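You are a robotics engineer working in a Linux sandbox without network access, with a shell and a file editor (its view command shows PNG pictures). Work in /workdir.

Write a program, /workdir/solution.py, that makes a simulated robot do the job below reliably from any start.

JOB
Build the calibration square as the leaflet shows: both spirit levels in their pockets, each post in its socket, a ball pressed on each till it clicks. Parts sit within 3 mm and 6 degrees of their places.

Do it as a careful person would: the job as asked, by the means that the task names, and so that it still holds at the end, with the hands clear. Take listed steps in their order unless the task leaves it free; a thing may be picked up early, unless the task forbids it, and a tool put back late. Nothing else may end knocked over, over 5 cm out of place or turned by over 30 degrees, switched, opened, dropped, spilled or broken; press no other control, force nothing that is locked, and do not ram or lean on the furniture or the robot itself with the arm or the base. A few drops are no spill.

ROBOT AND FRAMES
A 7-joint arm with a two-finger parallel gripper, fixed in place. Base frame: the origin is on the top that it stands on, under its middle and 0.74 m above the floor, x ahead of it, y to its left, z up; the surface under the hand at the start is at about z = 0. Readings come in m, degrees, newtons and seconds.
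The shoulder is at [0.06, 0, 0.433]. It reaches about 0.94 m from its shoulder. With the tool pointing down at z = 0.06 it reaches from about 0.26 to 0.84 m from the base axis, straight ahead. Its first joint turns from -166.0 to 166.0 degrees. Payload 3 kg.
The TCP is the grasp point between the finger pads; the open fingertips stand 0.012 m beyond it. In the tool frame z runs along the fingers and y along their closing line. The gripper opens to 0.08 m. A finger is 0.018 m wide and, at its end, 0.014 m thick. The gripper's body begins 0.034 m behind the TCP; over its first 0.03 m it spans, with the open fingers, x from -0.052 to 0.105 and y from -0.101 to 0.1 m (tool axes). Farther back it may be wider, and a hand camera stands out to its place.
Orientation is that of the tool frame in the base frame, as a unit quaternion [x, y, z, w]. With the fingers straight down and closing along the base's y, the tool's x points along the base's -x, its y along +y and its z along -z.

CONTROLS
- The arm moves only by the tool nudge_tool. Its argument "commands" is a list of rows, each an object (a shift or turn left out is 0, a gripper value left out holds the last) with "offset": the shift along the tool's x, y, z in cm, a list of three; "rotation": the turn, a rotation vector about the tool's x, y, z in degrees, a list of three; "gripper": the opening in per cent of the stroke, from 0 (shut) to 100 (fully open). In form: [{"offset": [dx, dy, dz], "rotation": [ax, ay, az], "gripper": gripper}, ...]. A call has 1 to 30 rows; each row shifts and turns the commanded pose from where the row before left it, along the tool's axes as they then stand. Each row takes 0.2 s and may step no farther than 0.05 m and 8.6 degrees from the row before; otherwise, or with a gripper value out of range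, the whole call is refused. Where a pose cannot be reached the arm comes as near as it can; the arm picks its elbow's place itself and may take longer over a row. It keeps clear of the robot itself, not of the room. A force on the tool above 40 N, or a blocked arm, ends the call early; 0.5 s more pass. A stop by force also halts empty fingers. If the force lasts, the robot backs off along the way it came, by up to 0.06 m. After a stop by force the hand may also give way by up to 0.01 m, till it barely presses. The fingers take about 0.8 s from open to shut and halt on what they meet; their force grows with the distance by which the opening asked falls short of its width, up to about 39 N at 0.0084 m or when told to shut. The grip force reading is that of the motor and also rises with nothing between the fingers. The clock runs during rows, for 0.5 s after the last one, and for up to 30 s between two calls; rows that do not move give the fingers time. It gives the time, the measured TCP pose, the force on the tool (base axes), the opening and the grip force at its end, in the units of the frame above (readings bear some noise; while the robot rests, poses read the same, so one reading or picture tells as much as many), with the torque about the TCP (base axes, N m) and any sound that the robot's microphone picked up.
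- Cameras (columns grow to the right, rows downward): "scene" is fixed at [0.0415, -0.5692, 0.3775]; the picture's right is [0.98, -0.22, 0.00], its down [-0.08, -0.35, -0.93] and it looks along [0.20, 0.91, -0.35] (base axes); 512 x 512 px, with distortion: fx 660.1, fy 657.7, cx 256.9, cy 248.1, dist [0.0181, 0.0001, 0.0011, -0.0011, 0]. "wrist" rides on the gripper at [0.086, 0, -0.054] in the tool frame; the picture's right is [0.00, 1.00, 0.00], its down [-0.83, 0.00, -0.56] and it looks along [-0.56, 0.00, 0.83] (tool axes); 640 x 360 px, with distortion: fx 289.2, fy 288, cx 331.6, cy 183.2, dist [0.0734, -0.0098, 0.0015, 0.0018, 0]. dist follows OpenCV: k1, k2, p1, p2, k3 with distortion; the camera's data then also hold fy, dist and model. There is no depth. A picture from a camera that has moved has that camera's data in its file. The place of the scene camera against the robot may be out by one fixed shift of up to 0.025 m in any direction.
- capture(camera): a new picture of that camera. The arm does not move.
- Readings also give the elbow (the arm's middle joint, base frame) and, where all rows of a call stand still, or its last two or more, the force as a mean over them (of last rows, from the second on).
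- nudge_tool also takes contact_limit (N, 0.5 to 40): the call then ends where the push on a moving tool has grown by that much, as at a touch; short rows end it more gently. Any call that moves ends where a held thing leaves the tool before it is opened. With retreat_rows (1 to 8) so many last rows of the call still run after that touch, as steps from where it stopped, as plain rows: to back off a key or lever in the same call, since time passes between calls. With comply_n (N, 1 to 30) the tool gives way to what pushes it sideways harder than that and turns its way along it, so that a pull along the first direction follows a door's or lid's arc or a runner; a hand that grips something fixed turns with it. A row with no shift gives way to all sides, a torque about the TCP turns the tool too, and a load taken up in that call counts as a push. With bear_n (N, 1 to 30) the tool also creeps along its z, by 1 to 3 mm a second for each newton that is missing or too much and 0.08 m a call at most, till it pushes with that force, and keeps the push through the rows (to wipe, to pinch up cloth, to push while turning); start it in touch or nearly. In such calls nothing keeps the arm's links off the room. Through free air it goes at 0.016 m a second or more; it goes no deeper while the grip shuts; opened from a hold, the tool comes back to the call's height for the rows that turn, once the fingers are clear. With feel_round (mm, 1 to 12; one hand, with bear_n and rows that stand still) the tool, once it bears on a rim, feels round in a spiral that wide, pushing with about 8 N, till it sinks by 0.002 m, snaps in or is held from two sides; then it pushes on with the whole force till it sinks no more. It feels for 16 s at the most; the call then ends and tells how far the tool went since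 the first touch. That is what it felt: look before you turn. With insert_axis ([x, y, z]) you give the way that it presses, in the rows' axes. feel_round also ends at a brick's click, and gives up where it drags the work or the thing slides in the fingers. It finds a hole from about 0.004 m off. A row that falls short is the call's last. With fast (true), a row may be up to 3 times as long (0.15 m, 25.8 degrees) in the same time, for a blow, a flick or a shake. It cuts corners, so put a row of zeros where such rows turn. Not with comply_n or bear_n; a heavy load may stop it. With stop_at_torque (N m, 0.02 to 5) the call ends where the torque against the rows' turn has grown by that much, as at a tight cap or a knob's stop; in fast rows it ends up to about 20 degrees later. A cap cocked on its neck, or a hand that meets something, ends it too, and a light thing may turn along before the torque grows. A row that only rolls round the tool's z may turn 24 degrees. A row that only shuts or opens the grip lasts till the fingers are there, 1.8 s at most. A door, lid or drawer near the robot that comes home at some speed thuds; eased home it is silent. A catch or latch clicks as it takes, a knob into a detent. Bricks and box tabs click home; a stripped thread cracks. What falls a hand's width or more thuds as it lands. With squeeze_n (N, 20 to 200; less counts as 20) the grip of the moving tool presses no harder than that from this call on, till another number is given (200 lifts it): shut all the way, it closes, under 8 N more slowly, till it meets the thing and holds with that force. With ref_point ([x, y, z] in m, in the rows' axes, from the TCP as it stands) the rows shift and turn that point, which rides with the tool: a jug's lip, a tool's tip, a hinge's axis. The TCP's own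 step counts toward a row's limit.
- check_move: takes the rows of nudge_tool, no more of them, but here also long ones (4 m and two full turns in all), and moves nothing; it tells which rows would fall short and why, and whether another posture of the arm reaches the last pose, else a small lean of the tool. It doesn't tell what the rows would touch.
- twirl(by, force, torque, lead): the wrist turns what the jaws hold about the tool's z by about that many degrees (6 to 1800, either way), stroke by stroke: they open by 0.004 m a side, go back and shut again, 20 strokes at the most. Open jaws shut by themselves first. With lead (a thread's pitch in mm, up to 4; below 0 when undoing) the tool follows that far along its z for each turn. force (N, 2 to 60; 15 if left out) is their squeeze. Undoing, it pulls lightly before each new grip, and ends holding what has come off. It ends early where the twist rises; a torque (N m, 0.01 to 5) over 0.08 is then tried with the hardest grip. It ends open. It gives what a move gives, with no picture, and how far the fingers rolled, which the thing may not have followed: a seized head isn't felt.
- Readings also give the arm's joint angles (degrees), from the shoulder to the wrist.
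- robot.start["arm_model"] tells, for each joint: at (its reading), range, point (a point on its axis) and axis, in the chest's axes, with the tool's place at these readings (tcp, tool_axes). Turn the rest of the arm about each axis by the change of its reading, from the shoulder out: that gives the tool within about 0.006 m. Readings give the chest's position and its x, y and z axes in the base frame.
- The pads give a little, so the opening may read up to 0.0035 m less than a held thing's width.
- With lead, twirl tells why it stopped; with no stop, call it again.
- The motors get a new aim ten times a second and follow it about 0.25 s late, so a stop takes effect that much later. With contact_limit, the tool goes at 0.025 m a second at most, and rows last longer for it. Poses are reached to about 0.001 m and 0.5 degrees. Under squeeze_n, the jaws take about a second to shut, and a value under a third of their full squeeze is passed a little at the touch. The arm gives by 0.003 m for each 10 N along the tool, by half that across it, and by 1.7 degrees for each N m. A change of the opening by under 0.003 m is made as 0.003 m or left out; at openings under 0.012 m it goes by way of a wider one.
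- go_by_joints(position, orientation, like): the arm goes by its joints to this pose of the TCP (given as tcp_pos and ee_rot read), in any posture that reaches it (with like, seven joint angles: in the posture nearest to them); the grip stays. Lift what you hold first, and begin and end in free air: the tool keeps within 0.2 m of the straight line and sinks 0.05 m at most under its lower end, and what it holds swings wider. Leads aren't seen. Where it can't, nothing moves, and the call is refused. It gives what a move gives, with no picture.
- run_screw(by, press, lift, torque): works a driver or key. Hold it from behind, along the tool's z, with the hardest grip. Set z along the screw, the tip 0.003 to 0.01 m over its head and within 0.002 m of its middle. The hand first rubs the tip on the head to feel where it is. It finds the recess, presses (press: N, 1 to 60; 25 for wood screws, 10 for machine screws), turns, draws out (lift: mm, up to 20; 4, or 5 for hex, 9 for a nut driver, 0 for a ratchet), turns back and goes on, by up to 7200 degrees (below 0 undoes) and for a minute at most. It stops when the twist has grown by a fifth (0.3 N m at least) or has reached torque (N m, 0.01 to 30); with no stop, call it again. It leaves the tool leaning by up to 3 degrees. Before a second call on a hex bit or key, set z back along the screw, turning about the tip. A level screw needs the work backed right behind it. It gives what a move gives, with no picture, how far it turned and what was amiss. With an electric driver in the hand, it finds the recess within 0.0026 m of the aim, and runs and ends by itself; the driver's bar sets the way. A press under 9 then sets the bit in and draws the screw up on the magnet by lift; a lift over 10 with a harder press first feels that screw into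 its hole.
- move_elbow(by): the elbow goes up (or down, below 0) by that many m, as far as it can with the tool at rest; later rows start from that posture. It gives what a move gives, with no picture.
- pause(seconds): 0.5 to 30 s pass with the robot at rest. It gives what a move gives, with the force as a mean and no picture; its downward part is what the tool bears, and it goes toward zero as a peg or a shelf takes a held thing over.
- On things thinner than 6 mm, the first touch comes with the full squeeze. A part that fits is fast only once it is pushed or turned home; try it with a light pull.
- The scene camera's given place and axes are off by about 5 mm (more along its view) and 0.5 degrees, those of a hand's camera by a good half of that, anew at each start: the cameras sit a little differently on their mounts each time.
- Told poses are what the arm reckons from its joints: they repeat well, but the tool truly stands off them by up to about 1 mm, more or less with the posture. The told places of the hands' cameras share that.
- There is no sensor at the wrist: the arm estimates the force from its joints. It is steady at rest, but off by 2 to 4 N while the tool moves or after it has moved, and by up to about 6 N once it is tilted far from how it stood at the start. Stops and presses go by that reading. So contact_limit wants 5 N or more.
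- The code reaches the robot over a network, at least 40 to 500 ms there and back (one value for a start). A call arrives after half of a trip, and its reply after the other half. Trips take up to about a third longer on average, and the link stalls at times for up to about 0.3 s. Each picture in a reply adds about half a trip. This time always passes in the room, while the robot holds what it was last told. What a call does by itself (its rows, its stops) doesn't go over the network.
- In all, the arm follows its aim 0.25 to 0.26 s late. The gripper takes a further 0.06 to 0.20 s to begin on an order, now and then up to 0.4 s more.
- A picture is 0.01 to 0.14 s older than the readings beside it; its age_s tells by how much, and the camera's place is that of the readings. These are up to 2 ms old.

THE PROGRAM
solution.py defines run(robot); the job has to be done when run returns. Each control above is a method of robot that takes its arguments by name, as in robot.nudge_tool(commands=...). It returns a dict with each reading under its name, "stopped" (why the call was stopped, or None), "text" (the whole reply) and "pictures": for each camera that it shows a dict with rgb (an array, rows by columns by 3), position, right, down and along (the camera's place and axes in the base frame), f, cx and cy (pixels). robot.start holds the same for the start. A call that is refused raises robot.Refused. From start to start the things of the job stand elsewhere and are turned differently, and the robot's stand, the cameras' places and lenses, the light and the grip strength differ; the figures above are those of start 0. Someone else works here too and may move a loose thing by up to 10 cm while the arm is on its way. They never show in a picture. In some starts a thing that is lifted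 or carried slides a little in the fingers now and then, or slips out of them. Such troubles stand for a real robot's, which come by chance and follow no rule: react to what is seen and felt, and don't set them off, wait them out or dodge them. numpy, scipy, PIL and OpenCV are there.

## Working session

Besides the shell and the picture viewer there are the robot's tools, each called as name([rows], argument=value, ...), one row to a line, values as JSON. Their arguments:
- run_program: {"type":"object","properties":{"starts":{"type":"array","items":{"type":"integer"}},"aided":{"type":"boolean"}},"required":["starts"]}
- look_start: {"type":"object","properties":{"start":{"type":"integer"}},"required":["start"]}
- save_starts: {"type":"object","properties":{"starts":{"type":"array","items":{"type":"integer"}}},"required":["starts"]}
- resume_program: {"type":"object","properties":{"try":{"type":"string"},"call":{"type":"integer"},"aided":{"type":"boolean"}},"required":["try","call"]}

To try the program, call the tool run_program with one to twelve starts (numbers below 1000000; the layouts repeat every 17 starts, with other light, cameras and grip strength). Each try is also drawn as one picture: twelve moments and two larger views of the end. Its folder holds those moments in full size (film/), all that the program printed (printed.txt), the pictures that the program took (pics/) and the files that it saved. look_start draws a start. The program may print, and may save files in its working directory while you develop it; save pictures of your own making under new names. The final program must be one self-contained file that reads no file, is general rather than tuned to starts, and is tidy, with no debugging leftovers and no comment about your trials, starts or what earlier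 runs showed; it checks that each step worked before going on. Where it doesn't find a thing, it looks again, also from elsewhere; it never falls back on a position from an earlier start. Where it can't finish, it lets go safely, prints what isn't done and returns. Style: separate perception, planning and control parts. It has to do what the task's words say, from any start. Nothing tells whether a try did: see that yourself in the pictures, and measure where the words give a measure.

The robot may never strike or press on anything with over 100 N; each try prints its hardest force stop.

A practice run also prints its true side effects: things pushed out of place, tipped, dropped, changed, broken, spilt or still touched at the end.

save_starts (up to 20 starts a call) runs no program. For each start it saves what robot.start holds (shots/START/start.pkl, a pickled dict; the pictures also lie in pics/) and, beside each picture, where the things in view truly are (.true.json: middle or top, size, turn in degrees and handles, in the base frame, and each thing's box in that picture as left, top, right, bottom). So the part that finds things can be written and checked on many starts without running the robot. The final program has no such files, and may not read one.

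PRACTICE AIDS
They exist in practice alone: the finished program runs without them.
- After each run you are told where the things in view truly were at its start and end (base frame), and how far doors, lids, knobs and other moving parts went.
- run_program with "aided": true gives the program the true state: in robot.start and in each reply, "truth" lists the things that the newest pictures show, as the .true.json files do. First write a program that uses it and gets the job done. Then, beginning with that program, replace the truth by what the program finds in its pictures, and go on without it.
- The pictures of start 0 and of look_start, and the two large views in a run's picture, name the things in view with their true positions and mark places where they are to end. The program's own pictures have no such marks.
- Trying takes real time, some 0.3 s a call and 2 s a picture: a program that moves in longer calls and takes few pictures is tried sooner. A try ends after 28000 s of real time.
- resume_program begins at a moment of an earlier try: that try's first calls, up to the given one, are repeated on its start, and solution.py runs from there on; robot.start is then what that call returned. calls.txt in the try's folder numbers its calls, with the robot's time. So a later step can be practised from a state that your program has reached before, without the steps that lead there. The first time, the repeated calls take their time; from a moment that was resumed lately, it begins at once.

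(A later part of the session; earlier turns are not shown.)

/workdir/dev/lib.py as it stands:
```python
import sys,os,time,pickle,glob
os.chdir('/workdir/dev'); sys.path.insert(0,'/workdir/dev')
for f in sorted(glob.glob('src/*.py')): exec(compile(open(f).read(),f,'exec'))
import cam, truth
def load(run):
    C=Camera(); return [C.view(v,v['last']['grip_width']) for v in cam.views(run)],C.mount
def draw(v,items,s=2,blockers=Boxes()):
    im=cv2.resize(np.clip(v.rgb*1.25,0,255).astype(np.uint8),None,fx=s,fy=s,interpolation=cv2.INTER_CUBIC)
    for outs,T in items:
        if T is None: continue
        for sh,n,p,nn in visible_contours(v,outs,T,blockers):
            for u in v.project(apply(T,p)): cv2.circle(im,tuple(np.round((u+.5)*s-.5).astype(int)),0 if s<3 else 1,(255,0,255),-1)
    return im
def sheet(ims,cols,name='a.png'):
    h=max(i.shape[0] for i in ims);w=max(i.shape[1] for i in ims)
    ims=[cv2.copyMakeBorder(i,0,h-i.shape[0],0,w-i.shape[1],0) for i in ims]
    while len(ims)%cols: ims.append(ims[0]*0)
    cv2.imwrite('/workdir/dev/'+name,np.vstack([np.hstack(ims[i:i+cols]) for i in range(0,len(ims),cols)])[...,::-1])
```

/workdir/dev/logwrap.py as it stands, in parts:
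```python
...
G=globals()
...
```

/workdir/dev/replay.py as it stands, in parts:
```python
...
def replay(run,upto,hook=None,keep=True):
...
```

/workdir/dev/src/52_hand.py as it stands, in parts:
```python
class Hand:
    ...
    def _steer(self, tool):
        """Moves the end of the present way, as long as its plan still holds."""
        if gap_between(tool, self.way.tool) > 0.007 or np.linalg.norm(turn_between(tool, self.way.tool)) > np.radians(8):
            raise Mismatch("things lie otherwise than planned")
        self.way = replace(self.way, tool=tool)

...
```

```bash
cd /workdir/dev; cat src/20_views.py; cat q8.py; cat replay.py
```

```text
# =============================================================================================
# Perception
# =============================================================================================

WHITE = 160.0
# The least and the most hue, in degrees, and saturation of each colour.
COLOURS = {"red": (-12, 20, 0.43, 1), "yellow": (36, 56, 0.56, 1), "lime": (58, 86, 0.17, 1), "green": (95, 160, 0.4, 1),
           "blue": (203, 235, 0.43, 1), "wood": (20, 44, 0.2, 0.58)}
SHADES = {
    "light": lambda r, g, b: (r + g + b) / 3,
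    "dark": lambda r, g, b: -(r + g + b) / 3,
    "red": lambda r, g, b: r - 1.3 * g + 0.3 * b,
    "green": lambda r, g, b: g - np.maximum(r, b),
    "blue": lambda r, g, b: b - (r + g) / 2,
    "yellow": lambda r, g, b: np.maximum(np.minimum((r + g) / 2, 3 * r - 2.4 * g) - 1.5 * b, 0),
    "lime": lambda r, g, b: g - b,
    "wood": lambda r, g, b: r - b,
}
MOUNT_SPREAD = np.array([0.004] * 3 + [0.007] * 3)
EDGE_CONTRAST = 3.5

Fit = namedtuple("Fit", "pose support seen")


class Camera:
    """What the pictures tell of the wrist camera: its error on its mount, and the colour it gives to the table."""

    def __init__(self):
        self.mount = np.zeros(6)
        self.whites = []

    def view(self, picture, opening):
        rgb = picture["rgb"].astype(np.float32)
        brightness = rgb.sum(2)
        self.whites.append(np.median(rgb[brightness >= np.percentile(brightness, 70)], axis=0))
        tint = np.median(self.whites / np.mean(self.whites, axis=1, keepdims=True), axis=0)
        return View(picture, rgb * (WHITE / tint / np.median(np.mean(self.whites, axis=1))), self.mount, opening)


class View:
    """One picture of the wrist camera, in colours that make the table a neutral grey."""

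    def __init__(self, picture, rgb, mount, opening):
        self.rgb = rgb.astype(np.float32)
        self.told = np.eye(4)
        self.told[:3, :3] = np.column_stack([picture[axis] for axis in ("right", "down", "along")])
        self.told[:3, 3] = picture["position"]
        self.focal = np.array([picture["f"], picture.get("fy", picture["f"])])
        self.centre = np.array([picture["cx"], picture["cy"]])
        self.dist = np.asarray(picture.get("dist", np.zeros(5)), float)
        self.size = np.array(self.rgb.shape[1::-1])
        self.mount = mount
        self.tool = self.told @ inverse(CAMERA_IN_TOOL)
        self.fingers = finger_boxes(opening).at(self.tool)
        self.shades = {}

    @property
    def camera(self):
        return self.told @ pose(self.mount[:3], self.mount[3:])

    @property
    def eye(self):
        return self.camera[:3, 3]

    def from_tool(self, tool):
        """What the camera would take in with the tool at another pose; it has no picture of its own."""
        view = copy(self)
        view.tool, view.told, view.fingers = tool, tool @ CAMERA_IN_TOOL, self.fingers.at(tool @ inverse(self.tool))
        return view

    def past(self, hold):
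        """This view, with a held part counted among what hides the table."""
        view = copy(self)
        view.fingers = self.fingers + (hold.body.at(self.tool) if hold else Boxes())
        return view

    def project(self, points, camera=None):
        """The pixels of points; far outside the picture for those that the lens does not take in."""
        camera = self.camera if camera is None else camera
        local = (points - camera[:3, 3]) @ camera[:3, :3]
        depth = np.maximum(local[..., 2], 1e-3)
        x, y = np.clip(local[..., 0] / depth, -1.6, 1.6), np.clip(local[..., 1] / depth, -1.6, 1.6)
        k1, k2, p1, p2, k3 = self.dist
        r2 = x * x + y * y
        radial = 1 + r2 * (k1 + r2 * (k2 + r2 * k3))
        bent = np.stack([x * radial + 2 * p1 * x * y + p2 * (r2 + 2 * x * x),
                         y * radial + p1 * (r2 + 2 * y * y) + 2 * p2 * x * y], axis=-1)
        return np.where(local[..., 2:] > 1e-3, bent * self.focal + self.centre, -1e3)

    def rays(self, pixels):
        matrix = np.array([[self.focal[0], 0, self.centre[0]], [0, self.focal[1], self.centre[1]], [0, 0, 1]])
        flat = cv2.undistortPoints(np.asarray(pixels, float).reshape(-1, 1, 2), matrix, self.dist).reshape(-1, 2)
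        return unit(np.column_stack([flat, np.ones(len(flat))]) @ self.camera[:3, :3].T)

    def on_plane(self, pixels, z):
        rays, eye = self.rays(pixels), self.eye
        return eye + rays * ((z - eye[2]) / np.minimum(rays[:, 2], -1e-3))[:, None]

    def in_picture(self, pixels, border=3):
        return ((pixels > border) & (pixels < self.size - 1 - border)).all(-1)

    def sees(self, points, blockers=Boxes(), border=3):
        seen = self.in_picture(self.project(points), border)
        seen[seen] = ~(blockers + self.fingers.grown(0.0008)).hide(self.eye, points[seen])
        return seen

    def shade(self, name):
        """A grey picture in which things of the named kind are brighter than what surrounds them."""
        if name not in self.shades:
            self.shades[name] = SHADES[name](*np.moveaxis(self.rgb, 2, 0)).astype(np.float32)
        return self.shades[name]

    def mask(self, colour):
        """1 where the picture has the named colour, else 0."""
        if ("mask", colour) not in self.shades:
            hue, saturation, value = cv2.split(cv2.cvtColor(cv2.GaussianBlur(self.rgb, (0, 0), 0.7), cv2.COLOR_RGB2HSV))
            first, last, palest, deepest = COLOURS[colour]
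            match = ((hue - first) % 360 < last - first) & (saturation > palest) & (saturation <= deepest)
            self.shades["mask", colour] = (match & (value > 0.13 * WHITE)).astype(np.float32)
        return self.shades["mask", colour]


def best_fit(fits):
    return max(fits, key=lambda fit: fit.support)


def sample(image, pixels):
    """The image's values at these pixels, of any shape (..., 2)."""
    flat = pixels.reshape(-1, 2).astype(np.float32)
    padded = np.vstack([flat, np.zeros((-len(flat) % 1024 or 1024 * (not len(flat)), 2), np.float32)])
    values = cv2.remap(image, padded.reshape(-1, 1024, 2), None, cv2.INTER_LINEAR, borderMode=cv2.BORDER_REPLICATE)
    return values.reshape((-1,) + image.shape[2:])[:len(flat)].reshape(pixels.shape[:-1] + image.shape[2:])


def contour(view, points, T, spacing=2.0):
    """Points on the silhouette of a convex body at T, in the body's axes, and their outward normals in the picture."""
    local = apply(inverse(view.camera) @ T, points)
    if local[:, 2].min() < 0.01:
        return np.zeros((0, 3)), np.zeros((0, 2))
    flat = local[:, :2] / local[:, 2:] * view.focal
    ring = cv2.convexHull(flat.astype(np.float32), returnPoints=False)[:, 0]
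    ring = np.append(ring, ring[0])
    run = np.append(0, np.cumsum(np.linalg.norm(np.diff(flat[ring], axis=0), axis=1)))
    count = int(np.clip(run[-1] / spacing, 12, 160))
    stops = (np.arange(count) + 0.5) * run[-1] / count
    here, before, after = (np.column_stack([np.interp(stops + step, run, points[ring, k], period=run[-1]) for k in range(3)])
                           for step in (0, -0.7, 0.7))
    along = unit(view.project(apply(T, after)) - view.project(apply(T, before)))
    return here, np.column_stack([along[:, 1], -along[:, 0]])


def edge_offsets(view, shade, pixels, normals, reach):
    """How far along its normal each pixel lies from the best edge within `reach`, and that edge's contrast."""
    steps = np.arange(-reach - 1, reach + 1.01, 0.5)
    across = pixels[:, None] + steps[:, None] * normals[:, None]
    aside = normals[:, None, ::-1] * (0.7, -0.7)
    image = view.rgb if shade == "any" else view.shade(shade)
    profile = (sample(image, across - aside) + sample(image, across) + sample(image, across + aside)) / 3
    fall = profile[:, :-3] - profile[:, 3:]
    fall = np.sqrt((fall ** 2).mean(2)) if shade == "any" else fall
    middles = steps[:-3] + 0.75
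    peaks = (fall[:, 1:-1] >= fall[:, :-2]) & (fall[:, 1:-1] > fall[:, 2:])
    merit = np.where(peaks, fall[:, 1:-1], 0) / (1 + (middles[1:-1] / reach) ** 2)
    rows, best = np.arange(len(pixels)), merit.argmax(1) + 1
    left, top, right = fall[rows, best - 1], fall[rows, best], fall[rows, best + 1]
    fraction = np.clip(0.5 * (left - right) / np.minimum(left - 2 * top + right, -1e-6), -0.5, 0.5)
    return middles[best] + 0.5 * fraction, np.where(peaks[rows, best - 1], top, 0)


def visible_contours(view, outlines, T, blockers):
    """For each outline of a body at T: its shade, how many contour points it has, and those that show, with normals."""
    covered = []
    for outline in outlines:
        points, normals = contour(view, outline.points, T)
        pixels = view.project(apply(T, points))
        own = np.ones(len(points), bool)
        for corners, outward in covered:
            own &= ((pixels[:, None] - corners) * outward).sum(2).max(1) > 1.0
        if view.in_picture(pixels).any():
            covered.append((pixels, normals))
        shown = own & view.sees(apply(T, points), blockers)
        yield outline.shade, own.sum(), points[shown], normals[shown]


def fit_outlines(views, outlines, start, spread, blockers=Boxes(), reaches=(6, 4, 2.5, 2, 2), calibrate=False, axes=np.eye(3)):
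    """Moves a body from the pose `start` till its outlines lie on the edges in the views.

    `spread` tells how far it may well be from there: shifts along and turns about `axes`. With
    `calibrate` the camera's mount is fitted too. The support is the share of the visible outline
    that has an edge under it; `seen` is the share of the outline that is visible.
    """
    mount = views[0].mount
    scale = np.concatenate([spread, MOUNT_SPREAD if calibrate else np.zeros(6), [0.4]])
    state = np.concatenate([np.zeros(6), mount, [0.0]])
    free = np.flatnonzero(scale)

    def body(s):
        return displaced(start, np.concatenate([axes @ s[:3], axes @ s[3:6]]))

    def misses(s):
        T, error = body(s), pose(s[6:9], s[9:12])
        return np.concatenate([((view.project(apply(T, points), view.told @ error) - found) * normals).sum(1) + s[12]
                               for view, points, found, normals in edges])

    support = seen = 0.0
    for reach in reaches:
        T, edges, contrasts, total = body(state), [], [], 0
        for view in views:
            rows = []
            for shade, count, points, normals in visible_contours(view, outlines, T, blockers):
                total += count
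                if len(points):
                    pixels = view.project(apply(T, points))
                    offsets, contrast = edge_offsets(view, shade, pixels, normals, reach)
                    rows.append((points, pixels + offsets[:, None] * normals, normals))
                    contrasts.append(contrast)
            if rows:
                edges.append((view, *map(np.vstack, zip(*rows))))
        if sum(map(len, contrasts)) < 10:
            return Fit(start, 0.0, 0.0)
        contrast = np.concatenate(contrasts)
        trust = np.clip((contrast - EDGE_CONTRAST / 2) / (2 * EDGE_CONTRAST), 0, 1)
        for _ in range(3):
            miss = misses(state)
            slopes = np.column_stack([(misses(state + 1e-3 * scale[k] * np.eye(13)[k]) - miss) / 1e-3 for k in free])
            weight = trust / (1 + (miss / (reach / 4)) ** 2)
            normal = slopes.T @ (slopes * weight[:, None]) + np.eye(len(free))
            state[free] -= scale[free] * np.linalg.solve(normal, slopes.T @ (weight * miss) + state[free] / scale[free])
            mount[:] = state[6:12]
        support = float(np.mean((np.abs(misses(state)) < 1.0) & (contrast > EDGE_CONTRAST)))
        seen = len(contrast) / total
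    return Fit(body(state), support, seen)


from lib import *
import replay as R_,io,contextlib
run=sys.argv[1]; calls=list(map(int,sys.argv[2:])); ims=[]
def hook(G,R):
    old=G['track']
    def tr(w,t,V):
        f=old(w,t,V)
        if R.i in calls:
            v=V[-1]; im=draw(v,[(t.outlines[:1],f.pose)],5); u=(v.project(apply(f.pose,0.02*UP))*5).astype(int); a=np.clip(u-200,0,None); ims.append(im[a[1]:a[1]+400,a[0]:a[0]+400])
            sys.stderr.write('%d %.2f %s\n'%(R.i,f.support,(f.pose[:3,3]*1e3).round(1)))
        return f
    G['track']=tr
with contextlib.redirect_stdout(io.StringIO()): R_.replay(run,max(calls)+1,hook,False)
sheet(ims,3)
# replay(run, upto): runs the try's own solution.py on its logged replies; returns the namespace, the Job, and all views by call
import pickle,cv2,numpy as np,re,sys,io,contextlib
class Stop(BaseException): pass
class Rob:
    class Refused(Exception): pass
    def __init__(s,L,upto): s.L=L; s.i=0; s.upto=upto; s.start=s.dec(L[0][2])
    def dec(s,r):
        for p in r.get('pictures',{}).values():
            if p['rgb'].ndim<3: p['rgb']=cv2.imdecode(p['rgb'],1)
        return r
    def __getattr__(s,n):
        def call(**k):
            s.i+=1
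            if s.i>s.upto or s.i>=len(s.L): raise Stop
            m,kk,r=s.L[s.i]
            assert m==n,(s.i,m,n)
            if 'refused' in r: raise s.Refused(r['refused'])
            return s.dec(r)
        return call
def replay(run,upto,hook=None,keep=True):
    src=open(f'/workdir/runs/{run}/solution.py').read().split('import pickle, time, traceback')[0]
    G={'__name__':'__main__'}; exec(compile(src,'sol','exec'),G)
    L=pickle.load(open(f'/workdir/runs/{run}/log.pkl','rb')); R=Rob(L,upto); V={}
    look=G['Arm'].look
    def lk(s):
        v=look(s)
        if keep: V[R.i]=v
        v.truth=L[R.i][2].get('truth'); return v
    G['Arm'].look=lk
    if hook: hook(G,R)
    J=G['Job'](R)
    try: J.run()
    except Stop: pass
    return G,J,V,L
```

```bash
cd /workdir/dev; cat > q9.py <<'E'
from lib import *
import replay as R_,io,contextlib
run=sys.argv[1]
def hook(G,R):
    old=G['track']
    def tr(w,t,V):
        f=old(w,t,V)
        if t.kind=='post' and t.place is not None:
            st=t.pose; fs=[]
            for d in [(1,0),(-1,0),(0,1),(0,-1)]:
                t.pose=G['shifted'](st,np.array([*d,0])*0.003); fs.append(old(w,t,V))
            t.pose=st
            b=max(fs,key=lambda f:f.support)
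            sys.stderr.write('%d %s n%d %.2f moved %.1f | best %.2f diff %.1f\n'%(R.i,t.name[:3],len(V),f.support,1e3*G['gap_between'](st,f.pose),b.support,1e3*G['gap_between'](b.pose,f.pose)))
        return f
    G['track']=tr
with contextlib.redirect_stdout(io.StringIO()): R_.replay(run,2000,hook,False)
E
(OMP_NUM_THREADS=1 python q9.py 028_start97 2> o1.txt &  OMP_NUM_THREADS=1 python q9.py 028_start96 2> o2.txt; wait); cat o1.txt; echo; cat o2.txt
```

```text
231 red n1 0.47 moved 2.1 | best 0.83 diff 5.7
233 red n2 0.41 moved 0.9 | best 0.53 diff 2.6
235 red n3 0.43 moved 0.5 | best 0.59 diff 2.0
272 red n1 0.78 moved 1.2 | best 0.78 diff 0.1
274 red n2 0.78 moved 0.3 | best 0.78 diff 0.1
276 red n3 0.81 moved 0.3 | best 0.83 diff 0.0
329 gre n1 0.93 moved 0.7 | best 0.93 diff 0.2
331 gre n2 0.93 moved 0.2 | best 0.93 diff 0.2
333 gre n3 0.95 moved 0.7 | best 0.95 diff 0.2
363 yel n1 0.73 moved 1.3 | best 0.75 diff 0.2
365 yel n2 0.72 moved 0.7 | best 0.73 diff 0.3
367 yel n3 0.80 moved 0.3 | best 0.90 diff 1.9
406 blu n1 0.99 moved 0.7 | best 0.99 diff 0.0
408 blu n2 0.99 moved 0.1 | best 0.99 diff 0.1
410 blu n3 0.99 moved 0.1 | best 0.99 diff 0.1

233 red n1 0.90 moved 3.0 | best 0.90 diff 0.2
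235 red n2 0.90 moved 0.3 | best 0.90 diff 0.2
237 red n3 0.91 moved 0.5 | best 0.90 diff 0.1
273 gre n1 0.74 moved 0.6 | best 0.78 diff 0.2
275 gre n2 0.71 moved 0.3 | best 0.71 diff 0.1
277 gre n3 0.71 moved 0.2 | best 0.73 diff 0.1
313 yel n1 0.92 moved 0.4 | best 0.92 diff 0.2
315 yel n2 0.87 moved 0.1 | best 0.87 diff 0.2
317 yel n3 0.90 moved 0.2 | best 0.91 diff 0.1
349 blu n1 0.85 moved 0.5 | best 0.86 diff 0.1
351 blu n2 0.91 moved 0.2 | best 0.91 diff 0.2
353 blu n3 0.93 moved 0.2 | best 0.94 diff 0.0
```

```bash
cd /workdir/dev; grep -n "WELL_SEEN\b" src/*.py | head -3; grep -n "^EX\|^EY\|^UP" src/10_geometry.py; cat ed.py | head -30; cat build.py
```

```text
src/32_parts.py:3:WELL_SEEN = 0.55
src/32_parts.py:316:    fits = [fit for fit in fits if fit.support > WELL_SEEN and blockers.distance(part.body.at(fit.pose).poses[:1, :3, 3])[0] > 0]
src/34_tracking.py:160:    fits = [stayed] + [fit for fit in moved if fit.support > WELL_SEEN]
22:EX, EY, UP = np.eye(3)
import re
def sub(f,old,new):
    p='/workdir/dev/src/'+f+'.py'; s=open(p).read()
    assert s.count(old)==1,(f,s.count(old),old[:60])
    open(p,'w').write(s.replace(old,new))
def func(f,name,new,indent=''):
    """replace a def (or class) by name"""
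    p='/workdir/dev/src/'+f+'.py'; L=open(p).read().split('\n')
    k=[i for i,l in enumerate(L) if re.match(indent+r'(def|class) '+name+r'\b',l)]; assert len(k)==1,(f,name,k)
    a=k[0]; b=a+1
    while b<len(L) and (not L[b].strip() or len(L[b])-len(L[b].lstrip())>len(indent)): b+=1
    while not L[b-1].strip(): b-=1
    if not new:
        while b<len(L)-1 and not L[b].strip(): b+=1
    L[a:b]=new.strip('\n').split('\n') if new else []
    open(p,'w').write('\n'.join(L))
def meth(f,name,new): func(f,name,new,'    ')
#!/usr/bin/env python3
# build.py [extra files...]: concatenates src/*.py (+ extras) into ../solution.py
import glob,sys,os
os.chdir(os.path.dirname(os.path.abspath(__file__)))
s=''.join(open(f).read() for f in sorted(glob.glob('src/*.py')))
for f in sys.argv[1:]: s+='\n'+open(f).read()
open('../solution.py','w').write(s.rstrip('\n')+'\n')
print(len(s.splitlines()),'lines')
```

```bash
cd /workdir/dev; cat src/10_geometry.py
```

```text
"""Builds the calibration square: two spirit levels, four posts, four marker balls.

The file has five parts: geometry (the robot and the parts as they are made), perception,
planning, control, and the job that ties them together. Lengths are in metres, poses are
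4 x 4 matrices in the base frame, and angles are in radians unless a name says otherwise.
"""
from collections import namedtuple
from contextlib import contextmanager
from copy import copy
from dataclasses import dataclass, replace
from itertools import chain, combinations, product, zip_longest

import cv2
import numpy as np
from scipy.ndimage import gaussian_filter, maximum_filter1d, zoom
from scipy.spatial.transform import Rotation

# =============================================================================================
# Geometry
# =============================================================================================

EX, EY, UP = np.eye(3)
ROOMY = 0.03


def unit(v):
    return v / np.maximum(np.linalg.norm(v, axis=-1, keepdims=True), 1e-12)


def pose(position=(0, 0, 0), turn=(0, 0, 0)):
    """The pose with this origin and rotation vector."""
    T = np.eye(4)
    T[:3, :3] = Rotation.from_rotvec(np.asarray(turn, float)).as_matrix()
    T[:3, 3] = position
    return T


def flat_pose(x, y, z, yaw):
    return pose((x, y, z), yaw * UP)


def shifted(T, shift):
    """The pose(s) T moved along the base's axes."""
    T = T.copy()
    T[..., :3, 3] += shift
    return T


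def displaced(T, change):
    """T shifted by change[:3] and turned about its own origin by change[3:], in outer axes."""
    moved = pose(T[:3, 3] + change[:3], change[3:6])
    moved[:3, :3] = moved[:3, :3] @ T[:3, :3]
    return moved


def apply(T, points):
    return np.asarray(points) @ T[:3, :3].T + T[:3, 3]


def inverse(T):
    return np.linalg.inv(T)


def yaw_of(T):
    return np.arctan2(T[1, 0], T[0, 0])


def lean_of(T):
    """The angle between the z axis of T and the vertical."""
    return np.arccos(np.clip(T[..., 2, 2], -1, 1))


def turn_between(A, B):
    """The rotation vector from pose A to pose B, in the axes of A."""
    return Rotation.from_matrix(A[:3, :3].T @ B[:3, :3]).as_rotvec()


def gap_between(A, B):
    return float(np.linalg.norm(A[:3, 3] - B[:3, 3]))


def pose_along(position, axis):
    """A pose whose z axis is `axis` and whose y axis is level."""
    axis = unit(np.asarray(axis, float))
    return pose(position, np.arctan2(axis[1], axis[0]) * UP) @ pose(turn=np.arccos(np.clip(axis[2], -1, 1)) * EY)


def tool_pose(position, yaw, tilt=0.0):
    """Fingers down, the camera on the side `yaw`; a positive tilt raises the camera over the TCP."""
    return pose(position, yaw * UP) @ pose(turn=np.pi * EX) @ pose(turn=tilt * EY)


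class Boxes:
    """A set of oriented boxes: poses (..., n, 4, 4) and half sizes (n, 3)."""

    def __init__(self, poses=(), halves=()):
        self.poses = np.asarray(poses, float) if len(poses) else np.zeros((0, 4, 4))
        self.halves = np.asarray(halves, float).reshape(-1, 3)

    @classmethod
    def spanning(cls, *spans):
        """Boxes from their ((x0, x1), (y0, y1), (z0, z1)) extents."""
        spans = np.sort(np.asarray(spans, float), axis=2)
        return cls([pose(span.mean(1)) for span in spans], np.diff(spans, axis=2) / 2)

    def __add__(self, other):
        return Boxes(np.concatenate([self.poses, other.poses], axis=-3), np.vstack([self.halves, other.halves]))

    def at(self, T):
        """These boxes, carried by the pose or the stack of poses T."""
        return Boxes(T[..., None, :, :] @ self.poses, self.halves)

    def grown(self, margin):
        return Boxes(self.poses, self.halves + margin)

    def corners(self):
        signs = np.array(list(product((-1, 1), repeat=3)))
        return np.array([apply(T, signs * half) for T, half in zip(self.poses, self.halves)])

    def distance(self, points):
        """From each point to the nearest box."""
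        nearest = np.full(len(points), np.inf)
        for T, half in zip(self.poses, self.halves):
            outside = np.abs((points - T[:3, 3]) @ T[:3, :3]) - half
            nearest = np.minimum(nearest, np.linalg.norm(np.maximum(outside, 0), axis=1))
        return nearest

    def hide(self, eye, points):
        """Whether a box stands between the eye and each point."""
        hidden = np.zeros(len(points), bool)
        for T, half in zip(self.poses, self.halves):
            start = (eye - T[:3, 3]) @ T[:3, :3]
            way = (points - eye) @ T[:3, :3] + 1e-12
            low, high = (-half - start) / way, (half - start) / way
            enter, leave = np.minimum(low, high).max(1), np.maximum(low, high).min(1)
            hidden |= (enter < leave) & (enter < 1) & (leave > 0)
        return hidden


def clearance(moving, fixed):
    """For each of a stack of box sets, a lower bound of its gap to the fixed boxes; ROOMY at most."""
    gaps = np.full(len(moving.poses), ROOMY)
    centres, radii = moving.poses[..., :3, 3], np.linalg.norm(moving.halves, axis=1)
    for T, half in zip(fixed.poses, fixed.halves):
        outside = np.maximum(np.abs((centres - T[:3, 3]) @ T[:3, :3]) - half, 0)
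        stack, box = np.nonzero((np.linalg.norm(outside, axis=-1) - radii < gaps[:, None]) & (gaps[:, None] > 0))
        if not len(stack):
            continue
        own = np.swapaxes(moving.poses[stack, box, :3, :3], 1, 2)
        other = np.broadcast_to(T[:3, :3].T, own.shape)
        apart = centres[stack, box] - T[:3, 3]
        axes = np.concatenate([own, other, unit(np.cross(own[:, :, None], other[:, None]).reshape(-1, 9, 3))], axis=1)
        gap = (np.abs(axes @ apart[..., None]) - np.abs(axes @ np.swapaxes(own, 1, 2)) @ moving.halves[box, :, None]
               - np.abs(axes @ T[:3, :3]) @ half[:, None])
        np.minimum.at(gaps, stack, gap.max((1, 2)))
    return gaps


def lowest(boxes):
    """The height of the lowest corner of a box set, or of each in a stack."""
    return (boxes.poses[..., 2, 3] - (np.abs(boxes.poses[..., 2, :3]) * boxes.halves).sum(-1)).min(-1)


# ----- The robot -----

SHOULDER = np.array([0.06, 0.0, 0.433])
JOINT_RANGE = np.radians([[-164, 164], [-99, 99], [-164, 164], [6, 174], [-164, 164], [-33, 179], [-209, 119]])
JOINT_SIGN = np.array([1, 1, 1, -1, 1, -1, 1])
JOINT_ZERO = np.radians([0, 0, 0, 0, 0, 180, 45])
LINKS = [(0, 0, 0), (0, 0, -90), (0, 0.316, 90), (0.0825, 0, 90), (-0.0825, 0.384, -90), (0, 0, 90), (0.088, 0, 90)]
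WRIST_TO_TCP = 0.207
STROKE = 0.08
FINGERTIP = 0.012
CAMERA_IN_TOOL = pose((0.086, 0, -0.054), np.radians(-34.2) * EY) @ pose(turn=np.pi / 2 * UP)

STAND = Boxes.spanning(((-0.2, 0.151), (-0.122, 0.217), (0.068, 0.101)),
                       ((-0.1, 0.1), (-0.1, 0.1), (0, 0.07)),
                       ((-0.1, 0.08), (-0.097, 0.097), (0.1, 0.22)),
                       ((-0.2, -0.11), (0.12, 0.21), (0.1, 1.2))) \
    + Boxes([flat_pose(SHOULDER[0], 0, 0.3, yaw) for yaw in np.radians([0, 45, 90, 135])], 4 * [(0.073, 0.031, 0.2)])
ARM_LINKS = {2: Boxes.spanning(((-0.055, 0.138), (-0.055, 0.111), (-0.121, 0.055))),
             3: Boxes.spanning(((-0.138, 0.055), (-0.055, 0.124), (-0.055, 0.111))),
             4: Boxes.spanning(((-0.055, 0.055), (-0.055, 0.13), (-0.265, 0.052))),
             5: Boxes.spanning(((-0.048, 0.132), (-0.051, 0.082), (-0.044, 0.056)))}
PALM = Boxes.spanning(((-0.0205, 0.0205), (-0.102, 0.102), (-0.046, -0.034)),
                      ((-0.025, 0.025), (-0.103, 0.103), (-0.066, -0.046)),
                      ((-0.031, 0.031), (-0.103, 0.103), (-0.11, -0.066)),
                      ((-0.052, -0.02), (-0.016, 0.016), (-0.082, -0.038)),
                      ((-0.044, 0.044), (-0.095, 0.095), (-0.15, -0.1)),
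                      ((-0.046, 0.046), (-0.046, 0.046), (-0.26, -0.15))) \
    + Boxes([pose((0.088, 0, -0.064), np.radians(-34.2) * EY), pose((0.055, 0, -0.08), np.radians(-22) * EY)],
            [(0.015, 0.016, 0.012), (0.028, 0.006, 0.005)])


def finger_boxes(opening):
    spans = []
    for side in (-1, 1):
        pad = side * opening / 2
        spans += [((-0.009, 0.009), (pad, pad + side * 0.0145), (-0.011, FINGERTIP)),
                  ((-0.01, 0.01), (pad + side * 0.005, pad + side * 0.02), (-0.021, -0.011)),
                  ((-0.0105, 0.0105), (pad + side * 0.01, pad + side * 0.0265), (-0.036, -0.021))]
    return Boxes.spanning(*spans)


def link_frames(joints):
    """The poses of the seven links and of the tool, (..., 8, 4, 4), at these joint readings."""
    theta = np.asarray(joints) * JOINT_SIGN + JOINT_ZERO
    T, frames = pose(SHOULDER), []
    for k, (a, d, alpha) in enumerate(LINKS):
        spin = np.tile(np.eye(4), theta.shape[:-1] + (1, 1))
        spin[..., 0, 0] = spin[..., 1, 1] = np.cos(theta[..., k])
        spin[..., 1, 0] = np.sin(theta[..., k])
        spin[..., 0, 1] = -spin[..., 1, 0]
        spin[..., 2, 3] = d
        T = T @ (pose((a, 0, 0), np.radians(alpha) * EX) @ spin)
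        frames.append(T)
    return np.stack(frames + [T @ pose((0, 0, WRIST_TO_TCP), np.radians(135) * UP)], axis=-3)


# ----- The things on the table -----

def circle(radius, z, centre=(0, 0), count=32):
    angles = np.arange(count) * 2 * np.pi / count
    return np.column_stack([centre[0] + radius * np.cos(angles), centre[1] + radius * np.sin(angles), np.full(count, z)])


def rod(radius, low, high):
    return np.vstack([circle(radius, low), circle(radius, high)])


def directions(count):
    """Unit vectors spread evenly over all directions."""
    k = np.arange(count) + 0.5
    z, angle = 1 - 2 * k / count, k * np.pi * (3 - 5 ** 0.5)
    return np.column_stack([np.sqrt(1 - z * z) * np.cos(angle), np.sqrt(1 - z * z) * np.sin(angle), z])


def rounded_box(half, radius):
    return (np.array(list(product((-1, 1), repeat=3)))[:, None] * (np.array(half) - radius) + radius * directions(60)).reshape(-1, 3)


def cylinder_boxes(radius, low, high):
    return Boxes.spanning(((-radius, radius), (-radius, radius), (low, high)))


Outline = namedtuple("Outline", "points shade")


@dataclass(eq=False)
class Thing:
    """Something on the table: convex outlines, front ones first, to find it by, and boxes to keep clear of."""
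    name: str
    kind: str
    colour: str
    outlines: list
    body: Boxes
    pose: np.ndarray = None
    place: object = None
    last_seen: np.ndarray = None

    @property
    def middle(self):
        return apply(self.pose, self.body.poses[0, :3, 3])

    def bottom_at(self, T):
        return min(apply(T, outline.points)[:, 2].min() for outline in self.outlines)

    def forget(self):
        self.last_seen, self.pose, self.place = self.middle, None, None


# The frame's origin is on the table under the corner socket; x runs along the long arm.
BAR_TOP, RIM_TOP, SOCKET_TOP = 0.018, 0.025, 0.032
SOCKETS = {"red": (0, 0), "yellow": (0.095, 0), "blue": (0, 0.135), "green": (0.22, 0)}
POCKETS = (flat_pose(0.1577, 0, BAR_TOP, 0), flat_pose(0, 0.0677, BAR_TOP, np.pi / 2))
FRAME_BARS = Boxes.spanning(((-0.018, 0.238), (-0.018, 0.018), (0, BAR_TOP)), ((-0.018, 0.018), (-0.018, 0.153), (0, BAR_TOP)))
BAR_OUTLINES = [Outline(corners, "dark") for corners in FRAME_BARS.corners()]
POCKET_RIM = Boxes.spanning(((-0.0235, 0.0235), (-0.011, 0.011), (0, RIM_TOP - BAR_TOP)))


def make_frame():
    outlines = [Outline(circle(radius, SOCKET_TOP, centre), shade)
                for centre in SOCKETS.values() for radius, shade in ((0.0042, "dark"), (0.011, "light"))]
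    outlines += [Outline(POCKET_RIM.at(pocket).corners()[0, 1::2], "light") for pocket in POCKETS]
    sockets = [cylinder_boxes(0.011, BAR_TOP, SOCKET_TOP).at(pose((x, y, 0))) for x, y in SOCKETS.values()]
    return Thing("frame", "frame", "dark", outlines, sum(sockets + [POCKET_RIM.at(pocket) for pocket in POCKETS], FRAME_BARS))


# A board's origin is on the table under its middle; it has four holes or pins in a row.
POST_BOARD_TOP, BALL_BOARD_TOP = 0.02, 0.012
BOARD_STATIONS = (-0.075, -0.025, 0.025, 0.075)


def make_board(name, half_width, top, pin_height):
    plank = Boxes.spanning(((-0.105, 0.105), (-half_width, half_width), (0, top)))
    pins = [cylinder_boxes(0.0022, top, top + pin_height).at(pose((x, 0, 0))) for x in BOARD_STATIONS if pin_height]
    return Thing(name, "board", "wood", [Outline(plank.corners()[0], "wood")], sum(pins, plank))


# The leaflet's origin is where the middle of its page would meet the table; it leans back toward y and the wall.
LEAFLET_SLOPE, LEAFLET_WIDTH, LEAFLET_START, LEAFLET_END = np.radians(60), 0.42, 0.0075, 0.3045


def make_leaflet():
    slope, half = pose(turn=LEAFLET_SLOPE * EX), LEAFLET_WIDTH / 2
    page = apply(slope, [(x, y, 0) for x in (-half, half) for y in (LEAFLET_START, LEAFLET_END)])
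    panel = Boxes.spanning(((-half, half), (0.004, LEAFLET_END), (-0.006, 0))).at(slope)
    return Thing("leaflet", "leaflet", "light", [Outline(page, "any")], panel + Boxes.spanning(((-half, half), (0.11, 0.2), (0, 0.18))))


def wall_behind(leaflet):
    """The room in which the wall may stand: behind the leaflet, somewhat askew to it, and clear of the robot's stand."""
    slab, stand = Boxes.spanning(((-1.2, 1.2), (0, 0.6), (-0.1, 1.2))), STAND.corners().reshape(-1, 3)
    for distance in (0.24, 0.28, 0.32):
        walls = [slab.at(leaflet @ flat_pose(0, distance, 0, yaw)) for yaw in np.radians(np.arange(-14, 15))]
        walls = [wall for wall in walls if wall.distance(stand).min() > 0.03]
        if walls:
            return walls[0] + walls[-1]
    return Boxes()


# A post's origin is on its lower shoulder, a level's and a ball's in the middle; z is up when they are seated.
POST_LENGTH = {"red": 0.03, "yellow": 0.07, "blue": 0.09, "green": 0.05}
POST_RADIUS, SPIGOT, PIN = 0.006, 0.013, 0.007
LEVEL_HALF = np.array([0.02, 0.0075, 0.0075])
BALL_RADIUS, BALL_HEIGHT, COLLAR_RADIUS, COLLAR_ROOT = 0.0095, 0.0105, 0.0055, 0.0077


def make_post(colour):
    rods = ((POST_RADIUS, 0, POST_LENGTH[colour]), (0.0038, -SPIGOT, 0), (0.0022, POST_LENGTH[colour], POST_LENGTH[colour] + PIN))
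    outlines = [Outline(rod(*size), shade) for size, shade in zip(rods, (colour, "any", "any"))]
    return Thing(f"{colour} post", "post", colour, outlines, sum((cylinder_boxes(*size) for size in rods), Boxes()))


def make_level():
    return Thing("spirit level", "level", "lime", [Outline(rounded_box(LEVEL_HALF, 0.001), "lime")], Boxes([pose()], [LEVEL_HALF]))


def make_ball():
    outlines = [Outline(BALL_RADIUS * directions(900), "any"), Outline(rod(COLLAR_RADIUS, -BALL_HEIGHT, -COLLAR_ROOT), "dark")]
    return Thing("ball", "ball", "grey", outlines, cylinder_boxes(0.009, -0.0095, 0.0095))


@dataclass
class Hold:
    """A part between the fingers, its pose in the tool's frame, and how often it may be tried in its place before it is gripped anew."""
    part: Thing
    offset: np.ndarray
    chances: int = 2

    @property
    def width(self):
        if self.part.kind == "level":
            return 2 * LEVEL_HALF[np.abs(self.offset[1, :3]).argmax()]
        if self.part.kind == "post":
            return SPIGOT + POST_LENGTH[self.part.colour] + PIN if abs(self.offset[1, 2]) > 0.7 else 2 * POST_RADIUS
        return 2 * BALL_RADIUS

    @property
    def body(self):
        return self.part.body.at(self.offset)


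@dataclass(eq=False)
class Place:
    """Where one of some parts is to sit: at `offset` on its holder, or on the table if it has none, and how deep it goes in."""
    name: str
    parts: list
    holder: Thing
    offset: np.ndarray
    depth: float

    @property
    def pose(self):
        if self.holder is None:
            return self.offset
        seat = self.holder.pose @ self.offset
        return flat_pose(*seat[:3, 3], yaw_of(seat))

    @property
    def occupant(self):
        return next((part for part in self.parts if part.place is self), None)

    @property
    def ready(self):
        """Whether its holder has been found, and is seated if it is a part."""
        return self.holder.pose is not None and (self.holder.kind == "frame" or self.holder.place is not None)


class World:
    """What is known of the things on the table. A thing's pose is None while its place is not known."""

    def __init__(self):
        self.frame, self.leaflet = make_frame(), make_leaflet()
        self.post_board = make_board("post board", 0.025, POST_BOARD_TOP, 0)
        self.ball_board = make_board("ball board", 0.02, BALL_BOARD_TOP, 0.006)
        self.levels = [make_level() for _ in POCKETS]
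        self.posts = {colour: make_post(colour) for colour in SOCKETS}
        self.balls = [make_ball() for _ in SOCKETS]
        self.parts = self.levels + list(self.posts.values()) + self.balls
        self.things = [self.frame, self.leaflet, self.post_board, self.ball_board] + self.parts
        self.places = self._leaflet_steps()
        self.wall = Boxes()
        self.hold = None

    def _leaflet_steps(self):
        """The places to fill, in the leaflet's order. The balls go on the short posts first, for room."""
        places = [Place(f"the level in the {arm} arm", self.levels, self.frame, pocket @ pose((LEVEL_HALF[2] + 0.0005) * UP), 0.004)
                  for arm, pocket in zip(("long", "short"), POCKETS)]
        places += [Place(f"the {colour} post", [self.posts[colour]], self.frame, pose((*socket, SOCKET_TOP)), SPIGOT)
                   for colour, socket in SOCKETS.items()]
        return places + [Place(f"the ball on the {colour} post", self.balls, self.posts[colour], pose((length + BALL_HEIGHT) * UP), PIN)
                         for colour, length in sorted(POST_LENGTH.items(), key=lambda item: item[1])]

    @property
    def missing(self):
        held = self.hold and self.hold.part
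        return [thing for thing in self.things if thing.pose is None and thing.place is None and thing is not held]

    def settle(self):
        """Puts the seated parts where their holders now carry them."""
        for place in self.places:
            if place.occupant is not None:
                place.occupant.pose = None if place.holder.pose is None else place.holder.pose @ place.offset

    def solids(self, *left_out):
        """The boxes of the wall and of all things whose places are known."""
        return sum((thing.body.at(thing.pose) for thing in self.things if thing.pose is not None and thing not in left_out), self.wall)

    def tall_solids(self):
        return STAND + self.solids(self.frame, self.post_board, self.ball_board, *self.parts)

    def floor_under(self, points):
        """The height of the table, the board or the frame's bar under each point."""
        floor, ground = np.zeros(len(points)), points * (1, 1, 0)
        for thing, top in ((self.ball_board, BALL_BOARD_TOP), (self.post_board, POST_BOARD_TOP), (self.frame, BAR_TOP)):
            if thing.pose is not None:
                floor[thing.body.at(thing.pose).distance(ground + 0.005 * UP) == 0] = top
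        return floor
```

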